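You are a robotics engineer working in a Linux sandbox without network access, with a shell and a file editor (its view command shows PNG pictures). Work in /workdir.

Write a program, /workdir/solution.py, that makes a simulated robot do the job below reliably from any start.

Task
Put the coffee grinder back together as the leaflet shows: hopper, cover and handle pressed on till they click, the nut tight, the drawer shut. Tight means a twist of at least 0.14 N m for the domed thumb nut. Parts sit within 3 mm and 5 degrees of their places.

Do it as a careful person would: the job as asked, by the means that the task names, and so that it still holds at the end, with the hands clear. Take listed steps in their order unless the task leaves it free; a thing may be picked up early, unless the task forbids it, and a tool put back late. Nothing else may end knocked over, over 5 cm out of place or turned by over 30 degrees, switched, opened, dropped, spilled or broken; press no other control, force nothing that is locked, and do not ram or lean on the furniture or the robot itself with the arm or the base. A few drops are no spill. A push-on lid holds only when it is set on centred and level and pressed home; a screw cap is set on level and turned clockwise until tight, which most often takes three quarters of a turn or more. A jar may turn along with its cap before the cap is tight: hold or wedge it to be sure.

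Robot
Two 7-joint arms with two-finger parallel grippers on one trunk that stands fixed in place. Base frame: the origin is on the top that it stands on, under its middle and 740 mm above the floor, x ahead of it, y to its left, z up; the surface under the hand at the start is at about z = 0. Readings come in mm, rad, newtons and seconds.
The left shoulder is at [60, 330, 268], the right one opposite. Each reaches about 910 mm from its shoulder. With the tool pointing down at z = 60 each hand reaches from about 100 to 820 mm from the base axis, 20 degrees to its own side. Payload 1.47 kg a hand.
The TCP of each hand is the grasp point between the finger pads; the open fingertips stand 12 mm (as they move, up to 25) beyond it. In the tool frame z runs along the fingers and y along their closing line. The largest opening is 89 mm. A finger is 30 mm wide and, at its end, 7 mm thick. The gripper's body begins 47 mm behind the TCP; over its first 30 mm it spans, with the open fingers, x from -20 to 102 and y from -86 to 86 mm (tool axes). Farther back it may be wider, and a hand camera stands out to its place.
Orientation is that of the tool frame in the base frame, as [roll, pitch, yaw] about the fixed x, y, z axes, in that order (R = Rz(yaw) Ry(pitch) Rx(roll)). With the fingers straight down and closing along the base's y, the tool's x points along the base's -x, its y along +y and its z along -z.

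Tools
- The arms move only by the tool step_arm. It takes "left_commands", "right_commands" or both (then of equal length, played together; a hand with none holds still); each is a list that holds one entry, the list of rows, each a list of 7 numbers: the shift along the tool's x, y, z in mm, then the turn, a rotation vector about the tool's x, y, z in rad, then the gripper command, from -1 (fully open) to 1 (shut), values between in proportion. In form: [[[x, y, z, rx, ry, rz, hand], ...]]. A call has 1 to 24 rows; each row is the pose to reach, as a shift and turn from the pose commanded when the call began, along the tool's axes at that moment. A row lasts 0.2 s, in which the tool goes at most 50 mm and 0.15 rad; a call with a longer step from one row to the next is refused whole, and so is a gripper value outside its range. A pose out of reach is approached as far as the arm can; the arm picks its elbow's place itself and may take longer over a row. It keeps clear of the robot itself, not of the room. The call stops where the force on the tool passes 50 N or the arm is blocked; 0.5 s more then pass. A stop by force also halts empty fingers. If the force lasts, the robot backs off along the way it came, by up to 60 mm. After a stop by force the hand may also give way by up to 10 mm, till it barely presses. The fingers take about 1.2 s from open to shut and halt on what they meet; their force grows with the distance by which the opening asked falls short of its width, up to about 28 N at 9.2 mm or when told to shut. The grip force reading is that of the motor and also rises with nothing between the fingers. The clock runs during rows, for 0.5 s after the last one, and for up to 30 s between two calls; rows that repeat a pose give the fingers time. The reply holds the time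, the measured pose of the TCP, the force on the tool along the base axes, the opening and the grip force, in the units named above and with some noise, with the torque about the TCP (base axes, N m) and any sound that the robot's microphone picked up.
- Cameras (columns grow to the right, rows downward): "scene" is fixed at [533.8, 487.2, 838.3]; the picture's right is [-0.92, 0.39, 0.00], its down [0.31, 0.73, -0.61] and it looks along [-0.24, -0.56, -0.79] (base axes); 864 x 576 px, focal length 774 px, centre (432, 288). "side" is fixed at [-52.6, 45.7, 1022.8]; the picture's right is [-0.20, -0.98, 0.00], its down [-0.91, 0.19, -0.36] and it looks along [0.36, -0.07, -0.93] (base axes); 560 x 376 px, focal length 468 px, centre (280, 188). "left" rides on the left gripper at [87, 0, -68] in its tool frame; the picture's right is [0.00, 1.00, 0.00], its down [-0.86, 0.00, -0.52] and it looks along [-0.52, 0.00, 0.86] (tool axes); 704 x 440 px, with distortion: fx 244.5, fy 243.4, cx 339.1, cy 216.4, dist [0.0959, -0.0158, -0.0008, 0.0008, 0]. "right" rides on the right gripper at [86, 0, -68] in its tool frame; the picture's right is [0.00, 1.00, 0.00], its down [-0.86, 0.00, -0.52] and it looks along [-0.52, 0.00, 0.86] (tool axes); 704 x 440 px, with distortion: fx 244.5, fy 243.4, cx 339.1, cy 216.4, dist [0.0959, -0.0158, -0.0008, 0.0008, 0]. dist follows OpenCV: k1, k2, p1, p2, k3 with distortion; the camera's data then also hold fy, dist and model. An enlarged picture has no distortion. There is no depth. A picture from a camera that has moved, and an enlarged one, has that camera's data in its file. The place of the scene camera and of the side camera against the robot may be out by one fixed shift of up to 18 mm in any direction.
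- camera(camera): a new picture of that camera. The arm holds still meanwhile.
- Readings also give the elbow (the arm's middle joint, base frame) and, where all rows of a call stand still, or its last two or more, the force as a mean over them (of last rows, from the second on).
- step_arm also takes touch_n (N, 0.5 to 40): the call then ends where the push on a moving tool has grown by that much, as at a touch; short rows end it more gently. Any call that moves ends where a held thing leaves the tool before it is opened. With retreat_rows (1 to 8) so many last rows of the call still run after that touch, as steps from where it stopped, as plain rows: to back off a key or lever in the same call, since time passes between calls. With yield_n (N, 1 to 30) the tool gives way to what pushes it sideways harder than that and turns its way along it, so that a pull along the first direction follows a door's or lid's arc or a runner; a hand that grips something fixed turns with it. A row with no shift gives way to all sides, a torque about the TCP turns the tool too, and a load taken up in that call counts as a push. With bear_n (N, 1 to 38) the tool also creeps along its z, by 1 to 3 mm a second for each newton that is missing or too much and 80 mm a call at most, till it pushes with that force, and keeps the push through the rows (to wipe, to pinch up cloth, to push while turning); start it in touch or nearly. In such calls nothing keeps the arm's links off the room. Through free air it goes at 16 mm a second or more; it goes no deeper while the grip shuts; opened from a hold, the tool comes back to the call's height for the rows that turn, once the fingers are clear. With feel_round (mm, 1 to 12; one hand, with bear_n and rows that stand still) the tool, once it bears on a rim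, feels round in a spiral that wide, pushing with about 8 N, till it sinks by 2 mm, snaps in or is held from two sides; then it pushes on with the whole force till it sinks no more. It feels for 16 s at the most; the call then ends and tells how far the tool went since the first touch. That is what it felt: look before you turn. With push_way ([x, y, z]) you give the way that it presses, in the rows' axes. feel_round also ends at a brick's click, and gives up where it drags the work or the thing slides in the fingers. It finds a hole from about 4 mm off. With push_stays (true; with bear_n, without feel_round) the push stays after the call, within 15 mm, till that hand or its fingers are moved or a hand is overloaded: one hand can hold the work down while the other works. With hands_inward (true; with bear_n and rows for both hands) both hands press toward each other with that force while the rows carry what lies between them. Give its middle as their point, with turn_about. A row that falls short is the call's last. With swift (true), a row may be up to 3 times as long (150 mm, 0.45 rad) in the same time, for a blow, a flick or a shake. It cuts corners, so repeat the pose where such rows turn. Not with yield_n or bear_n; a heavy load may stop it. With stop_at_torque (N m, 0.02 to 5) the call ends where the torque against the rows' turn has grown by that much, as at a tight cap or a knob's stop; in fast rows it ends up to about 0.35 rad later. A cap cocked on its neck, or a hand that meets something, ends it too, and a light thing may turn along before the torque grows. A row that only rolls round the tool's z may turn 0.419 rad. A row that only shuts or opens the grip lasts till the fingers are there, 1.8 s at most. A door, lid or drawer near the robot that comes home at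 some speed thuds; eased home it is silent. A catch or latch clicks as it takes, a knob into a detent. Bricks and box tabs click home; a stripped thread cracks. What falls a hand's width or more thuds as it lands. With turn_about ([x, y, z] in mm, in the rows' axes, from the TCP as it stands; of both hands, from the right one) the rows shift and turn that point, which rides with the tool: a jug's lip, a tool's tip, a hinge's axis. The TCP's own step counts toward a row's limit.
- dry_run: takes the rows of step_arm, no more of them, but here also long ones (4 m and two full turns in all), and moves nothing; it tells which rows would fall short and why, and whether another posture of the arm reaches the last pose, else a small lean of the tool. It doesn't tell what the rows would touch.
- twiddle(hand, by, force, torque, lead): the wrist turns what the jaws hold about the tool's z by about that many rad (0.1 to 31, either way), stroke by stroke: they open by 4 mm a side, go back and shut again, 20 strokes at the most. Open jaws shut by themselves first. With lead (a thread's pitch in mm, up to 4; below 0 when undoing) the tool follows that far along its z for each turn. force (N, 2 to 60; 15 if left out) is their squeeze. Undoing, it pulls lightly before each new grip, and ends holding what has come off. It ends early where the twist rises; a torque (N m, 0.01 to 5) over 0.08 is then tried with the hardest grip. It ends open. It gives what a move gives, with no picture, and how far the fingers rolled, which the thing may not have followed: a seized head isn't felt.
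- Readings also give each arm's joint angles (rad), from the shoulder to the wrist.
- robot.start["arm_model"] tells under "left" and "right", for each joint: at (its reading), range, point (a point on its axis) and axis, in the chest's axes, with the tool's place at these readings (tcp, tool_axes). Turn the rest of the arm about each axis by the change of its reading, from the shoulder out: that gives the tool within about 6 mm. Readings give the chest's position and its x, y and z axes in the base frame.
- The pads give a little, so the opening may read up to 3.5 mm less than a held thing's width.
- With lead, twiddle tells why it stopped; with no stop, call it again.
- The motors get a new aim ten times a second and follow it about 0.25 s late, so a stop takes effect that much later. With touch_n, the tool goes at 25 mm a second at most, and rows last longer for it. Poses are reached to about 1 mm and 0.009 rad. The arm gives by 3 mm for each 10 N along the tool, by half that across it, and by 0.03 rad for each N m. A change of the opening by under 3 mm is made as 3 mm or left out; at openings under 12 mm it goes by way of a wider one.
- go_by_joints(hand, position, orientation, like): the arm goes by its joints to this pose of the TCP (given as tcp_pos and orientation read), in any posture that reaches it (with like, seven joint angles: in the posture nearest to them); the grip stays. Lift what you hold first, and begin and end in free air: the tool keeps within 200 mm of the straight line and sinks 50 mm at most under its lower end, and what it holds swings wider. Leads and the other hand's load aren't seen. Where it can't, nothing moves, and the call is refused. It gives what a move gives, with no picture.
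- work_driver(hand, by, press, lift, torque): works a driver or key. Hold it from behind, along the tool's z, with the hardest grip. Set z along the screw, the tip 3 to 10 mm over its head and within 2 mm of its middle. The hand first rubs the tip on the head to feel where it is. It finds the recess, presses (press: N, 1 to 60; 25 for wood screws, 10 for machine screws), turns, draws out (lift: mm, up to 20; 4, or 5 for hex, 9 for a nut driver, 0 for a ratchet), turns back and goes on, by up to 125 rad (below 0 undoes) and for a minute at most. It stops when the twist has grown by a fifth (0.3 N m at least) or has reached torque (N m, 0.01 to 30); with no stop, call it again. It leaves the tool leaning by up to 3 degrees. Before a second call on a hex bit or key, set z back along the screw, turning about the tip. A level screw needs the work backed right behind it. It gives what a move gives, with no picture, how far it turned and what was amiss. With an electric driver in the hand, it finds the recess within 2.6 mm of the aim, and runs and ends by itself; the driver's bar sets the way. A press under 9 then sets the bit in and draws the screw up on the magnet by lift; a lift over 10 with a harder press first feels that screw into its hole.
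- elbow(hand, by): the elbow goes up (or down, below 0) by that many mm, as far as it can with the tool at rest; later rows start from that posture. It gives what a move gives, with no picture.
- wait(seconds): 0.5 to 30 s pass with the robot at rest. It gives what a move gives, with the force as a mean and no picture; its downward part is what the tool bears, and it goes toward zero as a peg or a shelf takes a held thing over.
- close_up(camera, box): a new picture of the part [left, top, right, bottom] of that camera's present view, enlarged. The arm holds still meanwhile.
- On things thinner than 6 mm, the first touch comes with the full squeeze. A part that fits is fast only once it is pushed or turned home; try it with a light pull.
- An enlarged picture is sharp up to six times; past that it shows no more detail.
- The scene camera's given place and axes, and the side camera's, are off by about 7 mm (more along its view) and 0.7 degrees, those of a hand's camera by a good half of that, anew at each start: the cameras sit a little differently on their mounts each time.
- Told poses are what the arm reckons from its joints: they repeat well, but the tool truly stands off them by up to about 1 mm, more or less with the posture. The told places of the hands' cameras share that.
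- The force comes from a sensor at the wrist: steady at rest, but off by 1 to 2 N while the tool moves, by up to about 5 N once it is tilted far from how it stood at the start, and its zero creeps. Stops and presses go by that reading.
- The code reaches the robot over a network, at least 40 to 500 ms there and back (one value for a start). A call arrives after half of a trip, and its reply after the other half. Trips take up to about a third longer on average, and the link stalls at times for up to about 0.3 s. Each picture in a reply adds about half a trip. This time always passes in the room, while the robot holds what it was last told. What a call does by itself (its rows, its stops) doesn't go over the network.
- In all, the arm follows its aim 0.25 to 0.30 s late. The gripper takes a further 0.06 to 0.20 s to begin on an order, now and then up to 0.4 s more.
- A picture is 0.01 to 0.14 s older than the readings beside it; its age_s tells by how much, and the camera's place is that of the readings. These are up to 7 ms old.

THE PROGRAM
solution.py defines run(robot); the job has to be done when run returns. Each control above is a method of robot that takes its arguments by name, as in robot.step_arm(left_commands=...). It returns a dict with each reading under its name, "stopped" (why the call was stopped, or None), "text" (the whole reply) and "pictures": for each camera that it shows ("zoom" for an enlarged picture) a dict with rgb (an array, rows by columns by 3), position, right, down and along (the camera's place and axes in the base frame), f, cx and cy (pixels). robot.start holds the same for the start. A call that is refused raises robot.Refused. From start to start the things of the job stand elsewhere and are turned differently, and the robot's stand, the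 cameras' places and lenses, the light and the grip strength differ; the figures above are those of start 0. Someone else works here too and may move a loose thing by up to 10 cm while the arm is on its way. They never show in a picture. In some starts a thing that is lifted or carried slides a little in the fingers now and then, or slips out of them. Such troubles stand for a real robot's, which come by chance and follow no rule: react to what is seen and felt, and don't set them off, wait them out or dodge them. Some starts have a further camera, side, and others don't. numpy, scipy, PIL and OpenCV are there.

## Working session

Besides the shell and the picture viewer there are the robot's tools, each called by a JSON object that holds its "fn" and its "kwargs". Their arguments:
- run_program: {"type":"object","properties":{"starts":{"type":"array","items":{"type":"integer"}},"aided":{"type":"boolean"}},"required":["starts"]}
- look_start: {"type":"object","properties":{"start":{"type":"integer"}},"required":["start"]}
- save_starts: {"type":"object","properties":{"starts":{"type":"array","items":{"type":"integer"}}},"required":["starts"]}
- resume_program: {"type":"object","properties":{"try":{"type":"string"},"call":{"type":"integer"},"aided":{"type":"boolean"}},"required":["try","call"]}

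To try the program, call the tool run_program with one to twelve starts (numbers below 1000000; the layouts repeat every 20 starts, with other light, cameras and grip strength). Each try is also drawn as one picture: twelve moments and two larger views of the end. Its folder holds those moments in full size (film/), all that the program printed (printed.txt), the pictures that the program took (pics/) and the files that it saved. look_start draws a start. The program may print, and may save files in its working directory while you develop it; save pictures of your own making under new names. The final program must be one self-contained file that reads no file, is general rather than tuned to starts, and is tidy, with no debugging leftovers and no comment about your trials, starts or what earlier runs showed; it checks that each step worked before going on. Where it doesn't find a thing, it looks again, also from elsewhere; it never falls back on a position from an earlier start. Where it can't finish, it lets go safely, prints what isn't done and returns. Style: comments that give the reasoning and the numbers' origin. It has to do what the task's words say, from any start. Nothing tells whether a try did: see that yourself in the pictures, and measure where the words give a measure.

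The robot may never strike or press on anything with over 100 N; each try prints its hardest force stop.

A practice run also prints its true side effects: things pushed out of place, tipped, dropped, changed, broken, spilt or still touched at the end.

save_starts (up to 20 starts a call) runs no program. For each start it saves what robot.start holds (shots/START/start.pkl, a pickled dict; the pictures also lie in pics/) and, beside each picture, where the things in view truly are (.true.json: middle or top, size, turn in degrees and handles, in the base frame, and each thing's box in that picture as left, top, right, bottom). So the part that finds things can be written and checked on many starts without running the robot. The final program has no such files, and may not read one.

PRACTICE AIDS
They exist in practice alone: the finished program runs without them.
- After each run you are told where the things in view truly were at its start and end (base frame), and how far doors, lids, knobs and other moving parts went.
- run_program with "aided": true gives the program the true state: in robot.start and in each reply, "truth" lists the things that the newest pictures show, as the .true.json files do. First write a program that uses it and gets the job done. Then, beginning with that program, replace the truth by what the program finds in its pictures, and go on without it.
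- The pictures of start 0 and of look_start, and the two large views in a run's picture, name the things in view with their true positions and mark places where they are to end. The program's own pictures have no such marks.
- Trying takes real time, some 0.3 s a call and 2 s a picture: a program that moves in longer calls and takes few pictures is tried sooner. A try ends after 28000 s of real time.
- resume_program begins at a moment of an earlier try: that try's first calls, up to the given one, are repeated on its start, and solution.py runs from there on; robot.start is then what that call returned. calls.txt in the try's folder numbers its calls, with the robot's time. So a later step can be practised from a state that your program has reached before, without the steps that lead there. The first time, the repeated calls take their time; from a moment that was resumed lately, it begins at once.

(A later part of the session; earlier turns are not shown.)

{"fn": "run_program", "kwargs": {"starts": [146,149,150,154,155,156]}}

```text
start 146: the program ran to its end; ended at 1662 s after 898 calls; force stops 0; side effects: none; picture: runs/075_start146/film.png
truly, at the start (base frame, mm): grounds drawer middle [256.0, -319.0, 29.0], turned 98.0 degrees; burr ring middle [173.0, 72.0, 26.0], turned 12.0 degrees; burr spindle middle [425.0, -230.0, 86.0], turned -90.0 degrees; knurled collar middle [425.0, -300.0, 20.0], turned -90.0 degrees; fibre washer middle [365.0, -300.0, 20.0], turned -90.0 degrees; grinder crank middle [397.0, -364.0, 12.0], turned -169.0 degrees; bean hopper middle [425.0, 26.0, 32.0], turned 165.0 degrees; hopper cover middle [293.0, 65.0, 29.0], turned -90.0 degrees; domed thumb nut middle [370.0, -230.0, 20.0], turned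 -90.0 degrees; crank handle middle [236.0, 163.0, 17.0], turned 17.0 degrees; grinder housing middle [370.0, -105.0, 58.0], turned -90.0 degrees; coffee grinder work board middle [315.0, -105.0, 21.0], turned -90.0 degrees; coffee grinder leaflet middle [586.0, -257.0, 133.0], turned -91.0 degrees
truly, at the end (base frame, mm): grounds drawer middle [354.0, -106.0, 39.0], turned -90.0 degrees; burr ring middle [371.0, -105.0, 99.0], turned 42.0 degrees; burr spindle middle [371.0, -106.0, 139.0], turned -105.0 degrees; knurled collar middle [371.0, -106.0, 182.0], turned -74.0 degrees; fibre washer middle [371.0, -106.0, 189.0], turned -29.0 degrees; grinder crank middle [371.0, -143.0, 202.0], turned -89.0 degrees; bean hopper middle [371.0, -105.0, 127.0], turned -75.0 degrees; hopper cover middle [371.0, -105.0, 160.0], turned -105.0 degrees; domed thumb nut middle [371.0, -107.0, 214.0], turned 55.0 degrees; crank handle middle [372.0, -183.0, 215.0], turned 47.0 degrees; grinder housing middle [371.0, -105.0, 58.0], turned -90.0 degrees; coffee grinder work board middle [315.0, -105.0, 21.0], turned -90.0 degrees
Done: finding the grinder
Done: drawer
Done: burr ring
Done: spindle
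Done: hopper
Done: cover
Done: collar
Done: washer
Done: crank
Trying again: the nut is no longer where it was
Done: nut
Done: handle
Done: last check

start 149: the program ran to its end; ended at 1798 s after 969 calls; force stops 0; side effects: none; picture: runs/075_start149/film.png
truly, at the start (base frame, mm): grounds drawer middle [212.0, -352.0, 28.0], turned -136.0 degrees; burr ring middle [172.0, 152.0, 16.0], turned -123.0 degrees; burr spindle middle [425.0, -230.0, 86.0], turned -90.0 degrees; knurled collar middle [425.0, -300.0, 20.0], turned -90.0 degrees; fibre washer middle [365.0, -300.0, 20.0], turned -90.0 degrees; grinder crank middle [312.0, -240.0, 22.0], turned 178.0 degrees; bean hopper middle [337.0, 167.0, 22.0], turned 28.0 degrees; hopper cover middle [183.0, -144.0, 29.0], turned -176.0 degrees; domed thumb nut middle [352.0, -394.0, 10.0], turned -146.0 degrees; crank handle middle [152.0, -60.0, 17.0], turned 53.0 degrees; grinder housing middle [370.0, -105.0, 58.0], turned -90.0 degrees; coffee grinder work board middle [315.0, -105.0, 21.0], turned -90.0 degrees; blue hand towel middle [158.0, -537.0, 585.0], its own corners [[285.0, -536.0, 433.0], [48.0, -529.0, 444.0], [23.0, -540.0, 456.0], [293.0, -547.0, 461.0]], 6% lying open; coffee grinder leaflet middle [585.0, -256.0, 133.0], turned -88.0 degrees
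truly, at the end (base frame, mm): grounds drawer middle [354.0, -105.0, 39.0], turned -90.0 degrees; burr ring middle [372.0, -106.0, 99.0], turned -97.0 degrees; burr spindle middle [371.0, -106.0, 139.0], turned -105.0 degrees; knurled collar middle [372.0, -106.0, 182.0], turned -74.0 degrees; fibre washer middle [372.0, -105.0, 189.0], turned -21.0 degrees; grinder crank middle [372.0, -143.0, 202.0], turned -90.0 degrees; bean hopper middle [371.0, -105.0, 127.0], turned -31.0 degrees; hopper cover middle [371.0, -105.0, 160.0], turned -176.0 degrees; domed thumb nut middle [372.0, -107.0, 214.0], turned 5.0 degrees; crank handle middle [371.0, -183.0, 215.0], turned 45.0 degrees; grinder housing middle [371.0, -105.0, 58.0], turned -90.0 degrees; coffee grinder work board middle [315.0, -105.0, 21.0], turned -90.0 degrees; blue hand towel middle [158.0, -537.0, 585.0], its own corners [[285.0, -536.0, 433.0], [48.0, -529.0, 444.0], [23.0, -540.0, 456.0], [293.0, -547.0, 461.0]], 6% lying open
Done: finding the grinder
Trying again: the drawer is no longer where it was
Done: drawer
Done: burr ring
Done: spindle
Done: hopper
Done: cover
Done: collar
Done: washer
Done: crank
Done: nut
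Done: handle
Done: last check

start 150: the program ran to its end; ended at 1991 s after 1108 calls; force stops 0; side effects: none; picture: runs/075_start150/film.png
truly, at the start (base frame, mm): grounds drawer middle [278.0, -308.0, 27.0], turned 50.0 degrees; burr ring middle [217.0, -71.0, 26.0], turned 1.0 degrees; burr spindle middle [475.0, -180.0, 86.0], turned -90.0 degrees; knurled collar middle [475.0, -250.0, 20.0], turned -90.0 degrees; fibre washer middle [415.0, -250.0, 20.0], turned -90.0 degrees; grinder crank middle [393.0, -149.0, 22.0], turned 10.0 degrees; bean hopper middle [522.0, 113.0, 30.0], turned -130.0 degrees; hopper cover middle [274.0, 47.0, 29.0], turned 81.0 degrees; domed thumb nut middle [439.0, -303.0, 10.0], turned 36.0 degrees; crank handle middle [327.0, 225.0, 17.0], turned 42.0 degrees; grinder housing middle [420.0, -55.0, 58.0], turned -90.0 degrees; coffee grinder leaflet middle [628.0, -218.0, 133.0], turned -90.0 degrees; coffee grinder work board middle [365.0, -55.0, 21.0], turned -90.0 degrees; blue hand towel middle [208.0, -487.0, 585.0], its own corners [[335.0, -486.0, 433.0], [98.0, -479.0, 444.0], [73.0, -490.0, 456.0], [343.0, -497.0, 461.0]], 6% lying open
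truly, at the end (base frame, mm): grounds drawer middle [404.0, -57.0, 39.0], turned -90.0 degrees; burr spindle middle [421.0, -56.0, 139.0], turned -105.0 degrees; knurled collar middle [421.0, -56.0, 182.0], turned -51.0 degrees; fibre washer middle [421.0, -57.0, 189.0], turned -137.0 degrees; grinder crank middle [421.0, -94.0, 202.0], turned -90.0 degrees; bean hopper middle [421.0, -56.0, 127.0], turned -149.0 degrees; hopper cover middle [421.0, -56.0, 160.0], turned 126.0 degrees; domed thumb nut middle [421.0, -57.0, 214.0], turned 164.0 degrees; crank handle middle [421.0, -133.0, 215.0], turned -17.0 degrees; blue hand towel middle [208.0, -487.0, 585.0], its own corners [[335.0, -486.0, 433.0], [98.0, -479.0, 444.0], [73.0, -490.0, 456.0], [343.0, -497.0, 461.0]], 6% lying open; grinder housing middle [421.0, -56.0, 58.0], turned -90.0 degrees; coffee grinder work board middle [365.0, -55.0, 21.0], turned -90.0 degrees
Done: finding the grinder
Trying again: it slipped out of the fingers
Trying again: something stands before the housing
Done: drawer
Done: burr ring
Done: spindle
Done: hopper
Done: cover
Done: collar
Done: washer
Done: crank
Trying again: it slipped out of the fingers
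Done: nut
Done: handle
Done: last check

start 154: the program ran to its end; ended at 1701 s after 918 calls; force stops 0; side effects: none; picture: runs/075_start154/film.png
truly, at the start (base frame, mm): grounds drawer middle [265.0, -170.0, 29.0], turned -36.0 degrees; burr ring middle [233.0, 165.0, 26.0], turned 30.0 degrees; burr spindle middle [475.0, -180.0, 86.0], turned -90.0 degrees; knurled collar middle [475.0, -250.0, 20.0], turned -90.0 degrees; fibre washer middle [415.0, -250.0, 20.0], turned -90.0 degrees; grinder crank middle [373.0, -210.0, 30.0], turned -90.0 degrees; bean hopper middle [495.0, 211.0, 26.0], turned 55.0 degrees; hopper cover middle [294.0, 54.0, 29.0], turned 172.0 degrees; domed thumb nut middle [388.0, -330.0, 10.0], turned -139.0 degrees; crank handle middle [281.0, -55.0, 27.0], turned 31.0 degrees; blue hand towel middle [208.0, -487.0, 585.0], its own corners [[335.0, -486.0, 433.0], [98.0, -479.0, 444.0], [73.0, -490.0, 456.0], [343.0, -497.0, 461.0]], 6% lying open; grinder housing middle [420.0, -55.0, 58.0], turned -90.0 degrees; coffee grinder work board middle [365.0, -55.0, 21.0], turned -90.0 degrees
truly, at the end (base frame, mm): grounds drawer middle [404.0, -55.0, 39.0], turned -90.0 degrees; burr ring middle [422.0, -55.0, 99.0], turned 59.0 degrees; burr spindle middle [422.0, -55.0, 139.0], turned -105.0 degrees; knurled collar middle [422.0, -55.0, 182.0], turned -43.0 degrees; fibre washer middle [422.0, -55.0, 189.0], turned -103.0 degrees; grinder crank middle [422.0, -93.0, 202.0], turned -90.0 degrees; bean hopper middle [421.0, -55.0, 127.0], turned 40.0 degrees; hopper cover middle [421.0, -55.0, 160.0], turned -141.0 degrees; domed thumb nut middle [422.0, -56.0, 214.0], turned 19.0 degrees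; crank handle middle [422.0, -132.0, 215.0], turned 31.0 degrees; blue hand towel middle [208.0, -487.0, 585.0], its own corners [[335.0, -486.0, 433.0], [98.0, -479.0, 444.0], [73.0, -490.0, 456.0], [343.0, -497.0, 461.0]], 6% lying open; grinder housing middle [421.0, -55.0, 58.0], turned -90.0 degrees; coffee grinder work board middle [365.0, -55.0, 21.0], turned -90.0 degrees
Done: finding the grinder
Done: drawer
Done: burr ring
Done: spindle
Done: hopper
Done: cover
Done: collar
Done: washer
Done: crank
Done: nut
Done: handle
Done: last check

start 155: the program ran to its end; ended at 1860 s after 1001 calls; force stops 0; side effects: none; picture: runs/075_start155/film.png
truly, at the start (base frame, mm): grounds drawer middle [253.0, -246.0, 29.0], turned 107.0 degrees; burr ring middle [298.0, -11.0, 26.0], turned 0.0 degrees; burr spindle middle [475.0, -180.0, 86.0], turned -90.0 degrees; knurled collar middle [475.0, -250.0, 20.0], turned -90.0 degrees; fibre washer middle [415.0, -250.0, 20.0], turned -90.0 degrees; grinder crank middle [390.0, -203.0, 26.0], turned -113.0 degrees; bean hopper middle [464.0, 174.0, 32.0], turned 26.0 degrees; hopper cover middle [343.0, 115.0, 29.0], turned -90.0 degrees; domed thumb nut middle [477.0, -312.0, 10.0], turned -23.0 degrees; crank handle middle [278.0, 203.0, 17.0], turned 34.0 degrees; grinder housing middle [420.0, -55.0, 58.0], turned -90.0 degrees; blue hand towel middle [208.0, -487.0, 585.0], its own corners [[335.0, -486.0, 433.0], [98.0, -479.0, 444.0], [73.0, -490.0, 456.0], [343.0, -497.0, 461.0]], 6% lying open; coffee grinder leaflet middle [630.0, -220.0, 133.0], turned -90.0 degrees; coffee grinder work board middle [365.0, -55.0, 21.0], turned -90.0 degrees
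truly, at the end (base frame, mm): grounds drawer middle [404.0, -56.0, 39.0], turned -90.0 degrees; burr ring middle [421.0, -57.0, 99.0], turned 135.0 degrees; burr spindle middle [421.0, -57.0, 139.0], turned -105.0 degrees; knurled collar middle [421.0, -57.0, 182.0], turned -43.0 degrees; fibre washer middle [421.0, -57.0, 189.0], turned -118.0 degrees; grinder crank middle [421.0, -94.0, 202.0], turned -90.0 degrees; bean hopper middle [421.0, -56.0, 127.0], turned -32.0 degrees; hopper cover middle [421.0, -56.0, 160.0], turned -104.0 degrees; domed thumb nut middle [421.0, -57.0, 214.0], turned -12.0 degrees; crank handle middle [421.0, -133.0, 215.0], turned 33.0 degrees; blue hand towel middle [208.0, -487.0, 585.0], its own corners [[335.0, -486.0, 433.0], [98.0, -479.0, 444.0], [73.0, -490.0, 456.0], [343.0, -497.0, 461.0]], 6% lying open; grinder housing middle [421.0, -56.0, 58.0], turned -90.0 degrees; coffee grinder work board middle [365.0, -55.0, 21.0], turned -90.0 degrees
Done: finding the grinder
Done: drawer
Trying again: it slipped out of the fingers
Trying again: it slipped out of the fingers
Done: burr ring
Done: spindle
Done: hopper
Done: cover
Done: collar
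Done: washer
Done: crank
Done: nut
Done: handle
Done: last check

start 156: the program ran to its end; ended at 1844 s after 898 calls; force stops 0; side effects: none; picture: runs/075_start156/film.png
truly, at the start (base frame, mm): grounds drawer middle [226.0, -227.0, 29.0], turned 98.0 degrees; burr ring middle [203.0, -74.0, 22.0], turned 66.0 degrees; burr spindle middle [475.0, -230.0, 86.0], turned -90.0 degrees; knurled collar middle [475.0, -300.0, 20.0], turned -90.0 degrees; fibre washer middle [415.0, -300.0, 20.0], turned -90.0 degrees; grinder crank middle [373.0, -260.0, 30.0], turned -90.0 degrees; bean hopper middle [473.0, 113.0, 32.0], turned -157.0 degrees; hopper cover middle [229.0, 173.0, 20.0], turned 135.0 degrees; domed thumb nut middle [403.0, -366.0, 10.0], turned 34.0 degrees; crank handle middle [310.0, -104.0, 27.0], turned 101.0 degrees; grinder housing middle [420.0, -105.0, 58.0], turned -90.0 degrees; coffee grinder leaflet middle [630.0, -270.0, 133.0], turned -90.0 degrees; coffee grinder work board middle [365.0, -105.0, 21.0], turned -90.0 degrees
truly, at the end (base frame, mm): grounds drawer middle [404.0, -106.0, 39.0], turned -90.0 degrees; burr ring middle [422.0, -105.0, 99.0], turned -10.0 degrees; burr spindle middle [422.0, -106.0, 139.0], turned -105.0 degrees; knurled collar middle [422.0, -106.0, 182.0], turned -75.0 degrees; fibre washer middle [421.0, -106.0, 189.0], turned -91.0 degrees; grinder crank middle [422.0, -143.0, 202.0], turned -90.0 degrees; bean hopper middle [421.0, -105.0, 127.0], turned 157.0 degrees; hopper cover middle [421.0, -105.0, 160.0], turned 150.0 degrees; domed thumb nut middle [422.0, -106.0, 214.0], turned -179.0 degrees; crank handle middle [422.0, -182.0, 215.0], turned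 143.0 degrees; grinder housing middle [421.0, -105.0, 58.0], turned -90.0 degrees; coffee grinder work board middle [365.0, -105.0, 21.0], turned -90.0 degrees
Done: finding the grinder
Done: drawer
Done: burr ring
Done: spindle
Done: hopper
Done: cover
Done: collar
Done: washer
Done: crank
Done: nut
Done: handle
Done: last check
```

```bash
cd /workdir && md5sum solution.py dev/final_v4.py && wc -l solution.py && ls runs | tail -8
```

```text
5e45ca16eced300a4ffe4b2cb081dfe6  solution.py
5e45ca16eced300a4ffe4b2cb081dfe6  dev/final_v4.py
2383 solution.py
072_start137
074_start125
075_start146
075_start149
075_start150
075_start154
075_start155
075_start156
```

{"fn": "run_program", "kwargs": {"starts": [140,141,142,143,144,147]}}

```text
start 140: the program ran to its end; ended at 1804 s after 959 calls; force stops 0; side effects: none; picture: runs/076_start140/film.png
truly, at the start (base frame, mm): grounds drawer middle [342.0, -329.0, 19.0], turned 88.0 degrees; burr ring middle [486.0, 87.0, 26.0], turned -170.0 degrees; burr spindle middle [475.0, -180.0, 86.0], turned -90.0 degrees; knurled collar middle [475.0, -250.0, 20.0], turned -90.0 degrees; fibre washer middle [415.0, -250.0, 20.0], turned -90.0 degrees; grinder crank middle [430.0, -324.0, 18.0], turned -95.0 degrees; bean hopper middle [217.0, -45.0, 32.0], turned 67.0 degrees; hopper cover middle [318.0, 223.0, 20.0], turned -85.0 degrees; domed thumb nut middle [402.0, -197.0, 20.0], turned -85.0 degrees; crank handle middle [507.0, 165.0, 27.0], turned -77.0 degrees; grinder housing middle [420.0, -55.0, 58.0], turned -90.0 degrees; coffee grinder work board middle [365.0, -55.0, 21.0], turned -90.0 degrees; coffee grinder leaflet middle [636.0, -199.0, 133.0], turned -89.0 degrees
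truly, at the end (base frame, mm): grounds drawer middle [404.0, -56.0, 39.0], turned -90.0 degrees; burr ring middle [422.0, -55.0, 99.0], turned -169.0 degrees; burr spindle middle [422.0, -55.0, 139.0], turned -105.0 degrees; knurled collar middle [422.0, -55.0, 182.0], turned -37.0 degrees; fibre washer middle [422.0, -55.0, 189.0], turned -111.0 degrees; grinder crank middle [422.0, -93.0, 202.0], turned -90.0 degrees; bean hopper middle [422.0, -55.0, 127.0], turned 97.0 degrees; hopper cover middle [422.0, -55.0, 160.0], turned -129.0 degrees; domed thumb nut middle [422.0, -56.0, 214.0], turned 97.0 degrees; crank handle middle [422.0, -132.0, 215.0], turned -78.0 degrees; grinder housing middle [422.0, -55.0, 58.0], turned -90.0 degrees; coffee grinder work board middle [366.0, -55.0, 21.0], turned -90.0 degrees
Done: finding the grinder
Done: drawer
Done: burr ring
Done: spindle
Done: hopper
Done: cover
Done: collar
Done: washer
Done: crank
Done: nut
Done: handle
Done: last check

start 141: the program ran to its end; ended at 1663 s after 900 calls; force stops 0; side effects: none; picture: runs/076_start141/film.png
truly, at the start (base frame, mm): grounds drawer middle [208.0, -317.0, 29.0], turned 177.0 degrees; burr ring middle [230.0, 183.0, 16.0], turned -176.0 degrees; burr spindle middle [425.0, -230.0, 86.0], turned -90.0 degrees; knurled collar middle [425.0, -300.0, 20.0], turned -90.0 degrees; fibre washer middle [365.0, -300.0, 20.0], turned -90.0 degrees; grinder crank middle [350.0, -333.0, 24.0], turned 124.0 degrees; bean hopper middle [202.0, -128.0, 32.0], turned -155.0 degrees; hopper cover middle [293.0, 65.0, 29.0], turned -90.0 degrees; domed thumb nut middle [432.0, -389.0, 10.0], turned 73.0 degrees; crank handle middle [175.0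, 7.0, 27.0], turned 109.0 degrees; grinder housing middle [370.0, -105.0, 58.0], turned -90.0 degrees; coffee grinder leaflet middle [587.0, -263.0, 133.0], turned -91.0 degrees; coffee grinder work board middle [315.0, -105.0, 21.0], turned -90.0 degrees
truly, at the end (base frame, mm): grounds drawer middle [354.0, -106.0, 39.0], turned -90.0 degrees; burr ring middle [371.0, -106.0, 99.0], turned -177.0 degrees; burr spindle middle [371.0, -106.0, 139.0], turned -105.0 degrees; knurled collar middle [371.0, -106.0, 182.0], turned -77.0 degrees; fibre washer middle [371.0, -106.0, 189.0], turned -47.0 degrees; grinder crank middle [371.0, -144.0, 202.0], turned -90.0 degrees; bean hopper middle [371.0, -106.0, 127.0], turned -113.0 degrees; hopper cover middle [371.0, -106.0, 160.0], turned -136.0 degrees; domed thumb nut middle [371.0, -107.0, 214.0], turned 81.0 degrees; crank handle middle [370.0, -183.0, 215.0], turned 95.0 degrees; grinder housing middle [371.0, -106.0, 58.0], turned -90.0 degrees; coffee grinder work board middle [315.0, -105.0, 21.0], turned -90.0 degrees
Done: finding the grinder
Done: drawer
Done: burr ring
Done: spindle
Done: hopper
Done: cover
Done: collar
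Done: washer
Done: crank
Done: nut
Done: handle
Done: last check

start 142: the program ran to its end; ended at 1729 s after 955 calls; force stops 0; side effects: none; picture: runs/076_start142/film.png
truly, at the start (base frame, mm): grounds drawer middle [233.0, -240.0, 29.0], turned -43.0 degrees; burr ring middle [261.0, -55.0, 26.0], turned -142.0 degrees; burr spindle middle [475.0, -180.0, 86.0], turned -90.0 degrees; knurled collar middle [475.0, -250.0, 20.0], turned -90.0 degrees; fibre washer middle [415.0, -250.0, 20.0], turned -90.0 degrees; grinder crank middle [435.0, -307.0, 9.0], turned -5.0 degrees; bean hopper middle [522.0, 196.0, 27.0], turned 158.0 degrees; hopper cover middle [343.0, 115.0, 29.0], turned -90.0 degrees; domed thumb nut middle [420.0, -180.0, 20.0], turned -90.0 degrees; crank handle middle [262.0, 36.0, 27.0], turned 101.0 degrees; grinder housing middle [420.0, -55.0, 58.0], turned -90.0 degrees; coffee grinder leaflet middle [633.0, -193.0, 133.0], turned -90.0 degrees; coffee grinder work board middle [365.0, -55.0, 21.0], turned -90.0 degrees; blue hand towel middle [208.0, -487.0, 585.0], its own corners [[335.0, -486.0, 433.0], [98.0, -479.0, 444.0], [73.0, -490.0, 456.0], [343.0, -497.0, 461.0]], 6% lying open
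truly, at the end (base frame, mm): grounds drawer middle [404.0, -55.0, 39.0], turned -90.0 degrees; burr ring middle [421.0, -55.0, 99.0], turned -127.0 degrees; burr spindle middle [421.0, -56.0, 139.0], turned -104.0 degrees; knurled collar middle [421.0, -56.0, 182.0], turned -59.0 degrees; fibre washer middle [421.0, -56.0, 189.0], turned -57.0 degrees; grinder crank middle [422.0, -93.0, 202.0], turned -89.0 degrees; bean hopper middle [421.0, -55.0, 127.0], turned 161.0 degrees; hopper cover middle [421.0, -55.0, 160.0], turned -104.0 degrees; domed thumb nut middle [421.0, -57.0, 214.0], turned 72.0 degrees; crank handle middle [422.0, -133.0, 215.0], turned 102.0 degrees; blue hand towel middle [208.0, -487.0, 585.0], its own corners [[335.0, -486.0, 433.0], [98.0, -479.0, 444.0], [73.0, -490.0, 456.0], [343.0, -497.0, 461.0]], 6% lying open; grinder housing middle [421.0, -55.0, 58.0], turned -90.0 degrees; coffee grinder work board middle [365.0, -55.0, 21.0], turned -90.0 degrees
Done: finding the grinder
Done: drawer
Done: burr ring
Done: spindle
Done: hopper
Done: cover
Done: collar
Done: washer
Done: crank
Done: nut
Done: handle
Done: last check

start 143: the program ran to its end; ended at 1791 s after 1016 calls; force stops 0; side effects: none; picture: runs/076_start143/film.png
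truly, at the start (base frame, mm): grounds drawer middle [241.0, -196.0, 29.0], turned -175.0 degrees; burr ring middle [326.0, 165.0, 26.0], turned 12.0 degrees; burr spindle middle [475.0, -180.0, 86.0], turned -90.0 degrees; knurled collar middle [475.0, -250.0, 20.0], turned -90.0 degrees; fibre washer middle [415.0, -250.0, 20.0], turned -90.0 degrees; grinder crank middle [393.0, -208.0, 27.0], turned -38.0 degrees; bean hopper middle [233.0, 74.0, 32.0], turned 90.0 degrees; hopper cover middle [276.0, -43.0, 29.0], turned -88.0 degrees; domed thumb nut middle [426.0, -339.0, 10.0], turned 94.0 degrees; crank handle middle [360.0, 230.0, 17.0], turned -49.0 degrees; grinder housing middle [420.0, -55.0, 58.0], turned -90.0 degrees; blue hand towel middle [208.0, -487.0, 585.0], its own corners [[335.0, -485.0, 433.0], [98.0, -480.0, 444.0], [73.0, -489.0, 456.0], [343.0, -496.0, 461.0]], 6% lying open; coffee grinder work board middle [365.0, -55.0, 21.0], turned -90.0 degrees; coffee grinder leaflet middle [630.0, -220.0, 133.0], turned -90.0 degrees
truly, at the end (base frame, mm): grounds drawer middle [403.0, -56.0, 39.0], turned -90.0 degrees; burr ring middle [421.0, -56.0, 99.0], turned -4.0 degrees; burr spindle middle [420.0, -56.0, 139.0], turned -105.0 degrees; knurled collar middle [420.0, -56.0, 182.0], turned -62.0 degrees; fibre washer middle [420.0, -56.0, 189.0], turned -27.0 degrees; grinder crank middle [421.0, -94.0, 202.0], turned -90.0 degrees; bean hopper middle [421.0, -56.0, 127.0], turned 76.0 degrees; hopper cover middle [421.0, -56.0, 160.0], turned -74.0 degrees; domed thumb nut middle [420.0, -57.0, 214.0], turned -123.0 degrees; crank handle middle [421.0, -133.0, 215.0], turned -122.0 degrees; blue hand towel middle [208.0, -487.0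, 585.0], its own corners [[335.0, -486.0, 433.0], [98.0, -480.0, 444.0], [73.0, -489.0, 456.0], [343.0, -495.0, 461.0]], 6% lying open; grinder housing middle [421.0, -56.0, 58.0], turned -90.0 degrees; coffee grinder work board middle [365.0, -55.0, 21.0], turned -90.0 degrees
Done: finding the grinder
Done: drawer
Done: burr ring
Done: spindle
Done: hopper
Done: cover
Done: collar
Trying again: it slipped out of the fingers
Done: washer
Done: crank
Done: nut
Done: handle
Done: last check

start 144: the program ran to its end; ended at 1968 s after 976 calls; force stops 0; side effects: none; picture: runs/076_start144/film.png
truly, at the start (base frame, mm): grounds drawer middle [231.0, -147.0, 29.0], turned -122.0 degrees; burr ring middle [248.0, 41.0, 26.0], turned -17.0 degrees; burr spindle middle [475.0, -280.0, 86.0], turned -90.0 degrees; knurled collar middle [475.0, -350.0, 20.0], turned -90.0 degrees; fibre washer middle [415.0, -350.0, 20.0], turned -90.0 degrees; grinder crank middle [453.0, -439.0, 12.0], turned -170.0 degrees; bean hopper middle [518.0, 97.0, 27.0], turned 125.0 degrees; hopper cover middle [343.0, 15.0, 29.0], turned -90.0 degrees; domed thumb nut middle [378.0, -244.0, 20.0], turned -83.0 degrees; crank handle middle [413.0, 92.0, 17.0], turned 12.0 degrees; grinder housing middle [420.0, -155.0, 58.0], turned -90.0 degrees; coffee grinder leaflet middle [630.0, -320.0, 133.0], turned -90.0 degrees; coffee grinder work board middle [365.0, -155.0, 21.0], turned -90.0 degrees
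truly, at the end (base frame, mm): grounds drawer middle [404.0, -155.0, 39.0], turned -90.0 degrees; burr ring middle [422.0, -156.0, 99.0], turned -32.0 degrees; burr spindle middle [421.0, -156.0, 139.0], turned -105.0 degrees; knurled collar middle [421.0, -156.0, 182.0], turned -136.0 degrees; fibre washer middle [421.0, -156.0, 189.0], turned -119.0 degrees; grinder crank middle [422.0, -194.0, 202.0], turned -90.0 degrees; bean hopper middle [421.0, -156.0, 127.0], turned -12.0 degrees; hopper cover middle [421.0, -156.0, 160.0], turned -104.0 degrees; domed thumb nut middle [422.0, -157.0, 214.0], turned -169.0 degrees; crank handle middle [422.0, -233.0, 215.0], turned 143.0 degrees; grinder housing middle [421.0, -156.0, 58.0], turned -90.0 degrees; coffee grinder work board middle [365.0, -155.0, 21.0], turned -90.0 degrees
Done: finding the grinder
Done: drawer
Done: burr ring
Done: spindle
Done: hopper
Done: cover
Done: collar
Done: washer
Trying again: the crank is no longer where it was
Done: crank
Done: nut
Done: handle
Done: last check

start 147: the program ran to its end; ended at 1936 s after 922 calls; force stops 0; side effects: none; picture: runs/076_start147/film.png
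truly, at the start (base frame, mm): grounds drawer middle [243.0, -288.0, 29.0], turned 134.0 degrees; burr ring middle [279.0, -48.0, 26.0], turned 119.0 degrees; burr spindle middle [475.0, -180.0, 86.0], turned -90.0 degrees; knurled collar middle [475.0, -250.0, 20.0], turned -90.0 degrees; fibre washer middle [439.0, -258.0, 12.0], turned -91.0 degrees; grinder crank middle [389.0, -271.0, 24.0], turned -112.0 degrees; bean hopper middle [516.0, 180.0, 27.0], turned -87.0 degrees; hopper cover middle [297.0, 112.0, 29.0], turned 81.0 degrees; domed thumb nut middle [502.0, -309.0, 10.0], turned -59.0 degrees; crank handle middle [248.0, 229.0, 17.0], turned -38.0 degrees; blue hand towel middle [208.0, -487.0, 585.0], its own corners [[335.0, -486.0, 433.0], [98.0, -479.0, 444.0], [73.0, -490.0, 456.0], [343.0, -497.0, 461.0]], 6% lying open; grinder housing middle [420.0, -55.0, 58.0], turned -90.0 degrees; coffee grinder work board middle [365.0, -55.0, 21.0], turned -90.0 degrees; coffee grinder leaflet middle [630.0, -220.0, 133.0], turned -90.0 degrees
truly, at the end (base frame, mm): grounds drawer middle [404.0, -55.0, 39.0], turned -90.0 degrees; burr ring middle [421.0, -55.0, 99.0], turned -136.0 degrees; burr spindle middle [422.0, -55.0, 139.0], turned -105.0 degrees; knurled collar middle [421.0, -55.0, 182.0], turned -121.0 degrees; fibre washer middle [422.0, -55.0, 189.0], turned -121.0 degrees; grinder crank middle [421.0, -93.0, 202.0], turned -90.0 degrees; bean hopper middle [421.0, -55.0, 127.0], turned 4.0 degrees; hopper cover middle [421.0, -55.0, 160.0], turned 66.0 degrees; domed thumb nut middle [422.0, -56.0, 214.0], turned -56.0 degrees; crank handle middle [421.0, -132.0, 215.0], turned -40.0 degrees; blue hand towel middle [208.0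, -487.0, 585.0], its own corners [[335.0, -486.0, 433.0], [98.0, -479.0, 444.0], [73.0, -490.0, 456.0], [343.0, -497.0, 461.0]], 6% lying open; grinder housing middle [421.0, -55.0, 58.0], turned -90.0 degrees; coffee grinder work board middle [365.0, -55.0, 21.0], turned -90.0 degrees
Done: finding the grinder
Done: drawer
Done: burr ring
Done: spindle
Done: hopper
Done: cover
Done: collar
Done: washer
Done: crank
Done: nut
Done: handle
Done: last check
```

View /workdir/runs/076_start143/film.png

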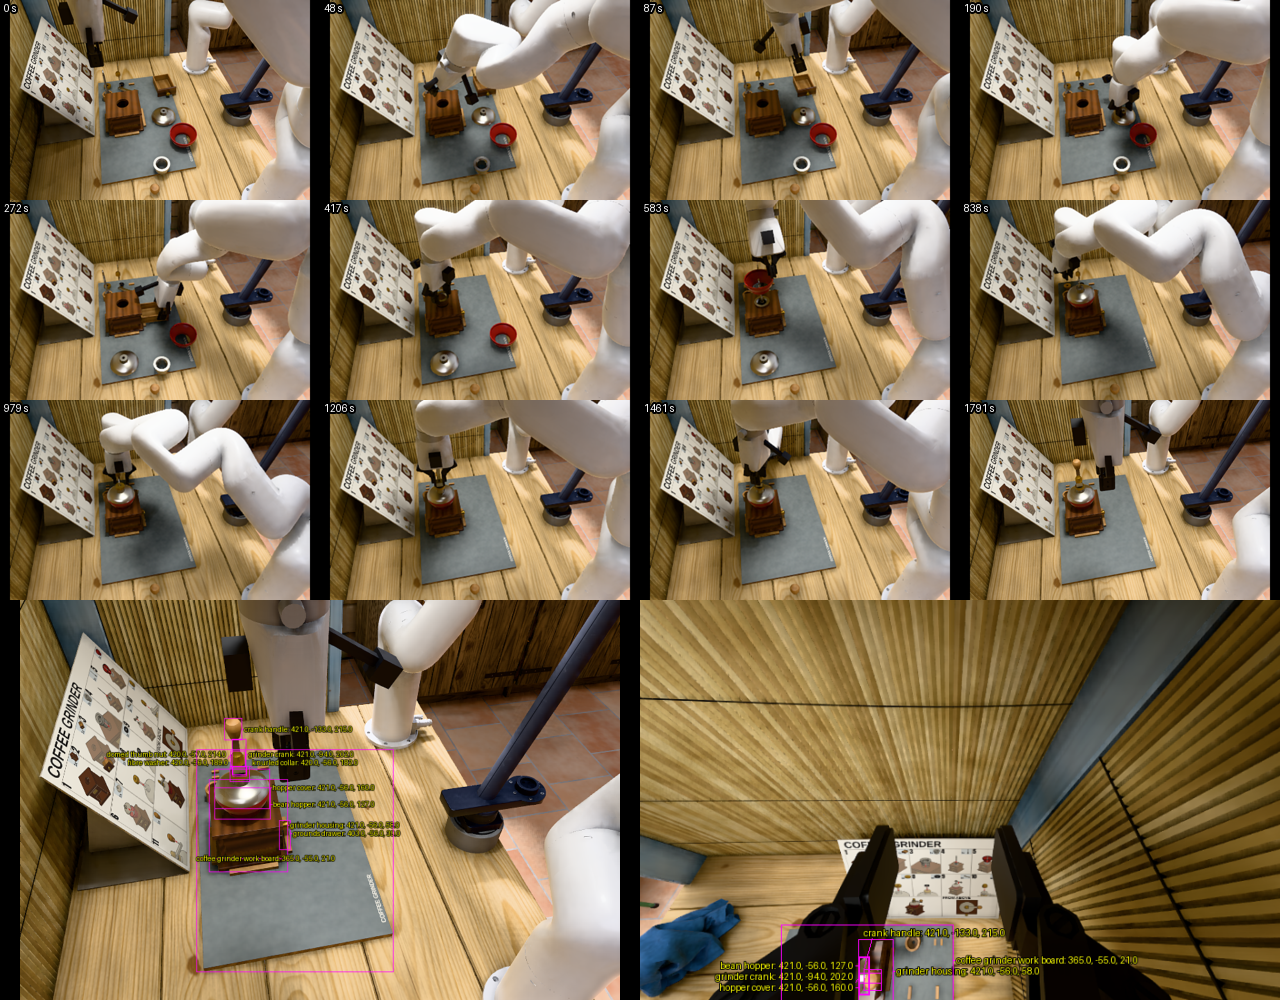

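```bash
cd /workdir && for r in runs/075_* runs/076_*; do echo "== $r: $(grep -c . $r/calls.txt) calls"; grep -v '^Done' $r/printed.txt; done; ls runs/076_start143 runs/076_start143/film; head -5 runs/076_start143/calls.txt | cut -c1-250; grep -n -i "twiddle" runs/076_start143/calls.txt | cut -c1-400
```

```text
== runs/075_start146: 898 calls
Trying again: the nut is no longer where it was
== runs/075_start149: 969 calls
Trying again: the drawer is no longer where it was
== runs/075_start150: 1108 calls
Trying again: it slipped out of the fingers
Trying again: something stands before the housing
Trying again: it slipped out of the fingers
== runs/075_start154: 918 calls
== runs/075_start155: 1001 calls
Trying again: it slipped out of the fingers
Trying again: it slipped out of the fingers
== runs/075_start156: 898 calls
== runs/076_start140: 959 calls
== runs/076_start141: 900 calls
== runs/076_start142: 955 calls
== runs/076_start143: 1016 calls
Trying again: it slipped out of the fingers
== runs/076_start144: 976 calls
Trying again: the crank is no longer where it was
== runs/076_start147: 922 calls
runs/076_start143:
calls.txt
film
film.png
pics
printed.txt
solution.py

runs/076_start143/film:
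00_0s.png
01_48s.png
02_87s.png
03_190s.png
04_272s.png
05_417s.png
06_583s.png
07_838s.png
08_979s.png
09_1206s.png
10_1461s.png
11_1791s.png
1 1.9 s go_by_joints
2 2.0 s close_up
3 6.4 s go_by_joints
4 6.5 s close_up
5 7.9 s go_by_joints
877:877 1460.9 s twiddle
882:882 1525.9 s twiddle
887:887 1565.2 s twiddle
892:892 1582.1 s twiddle
```

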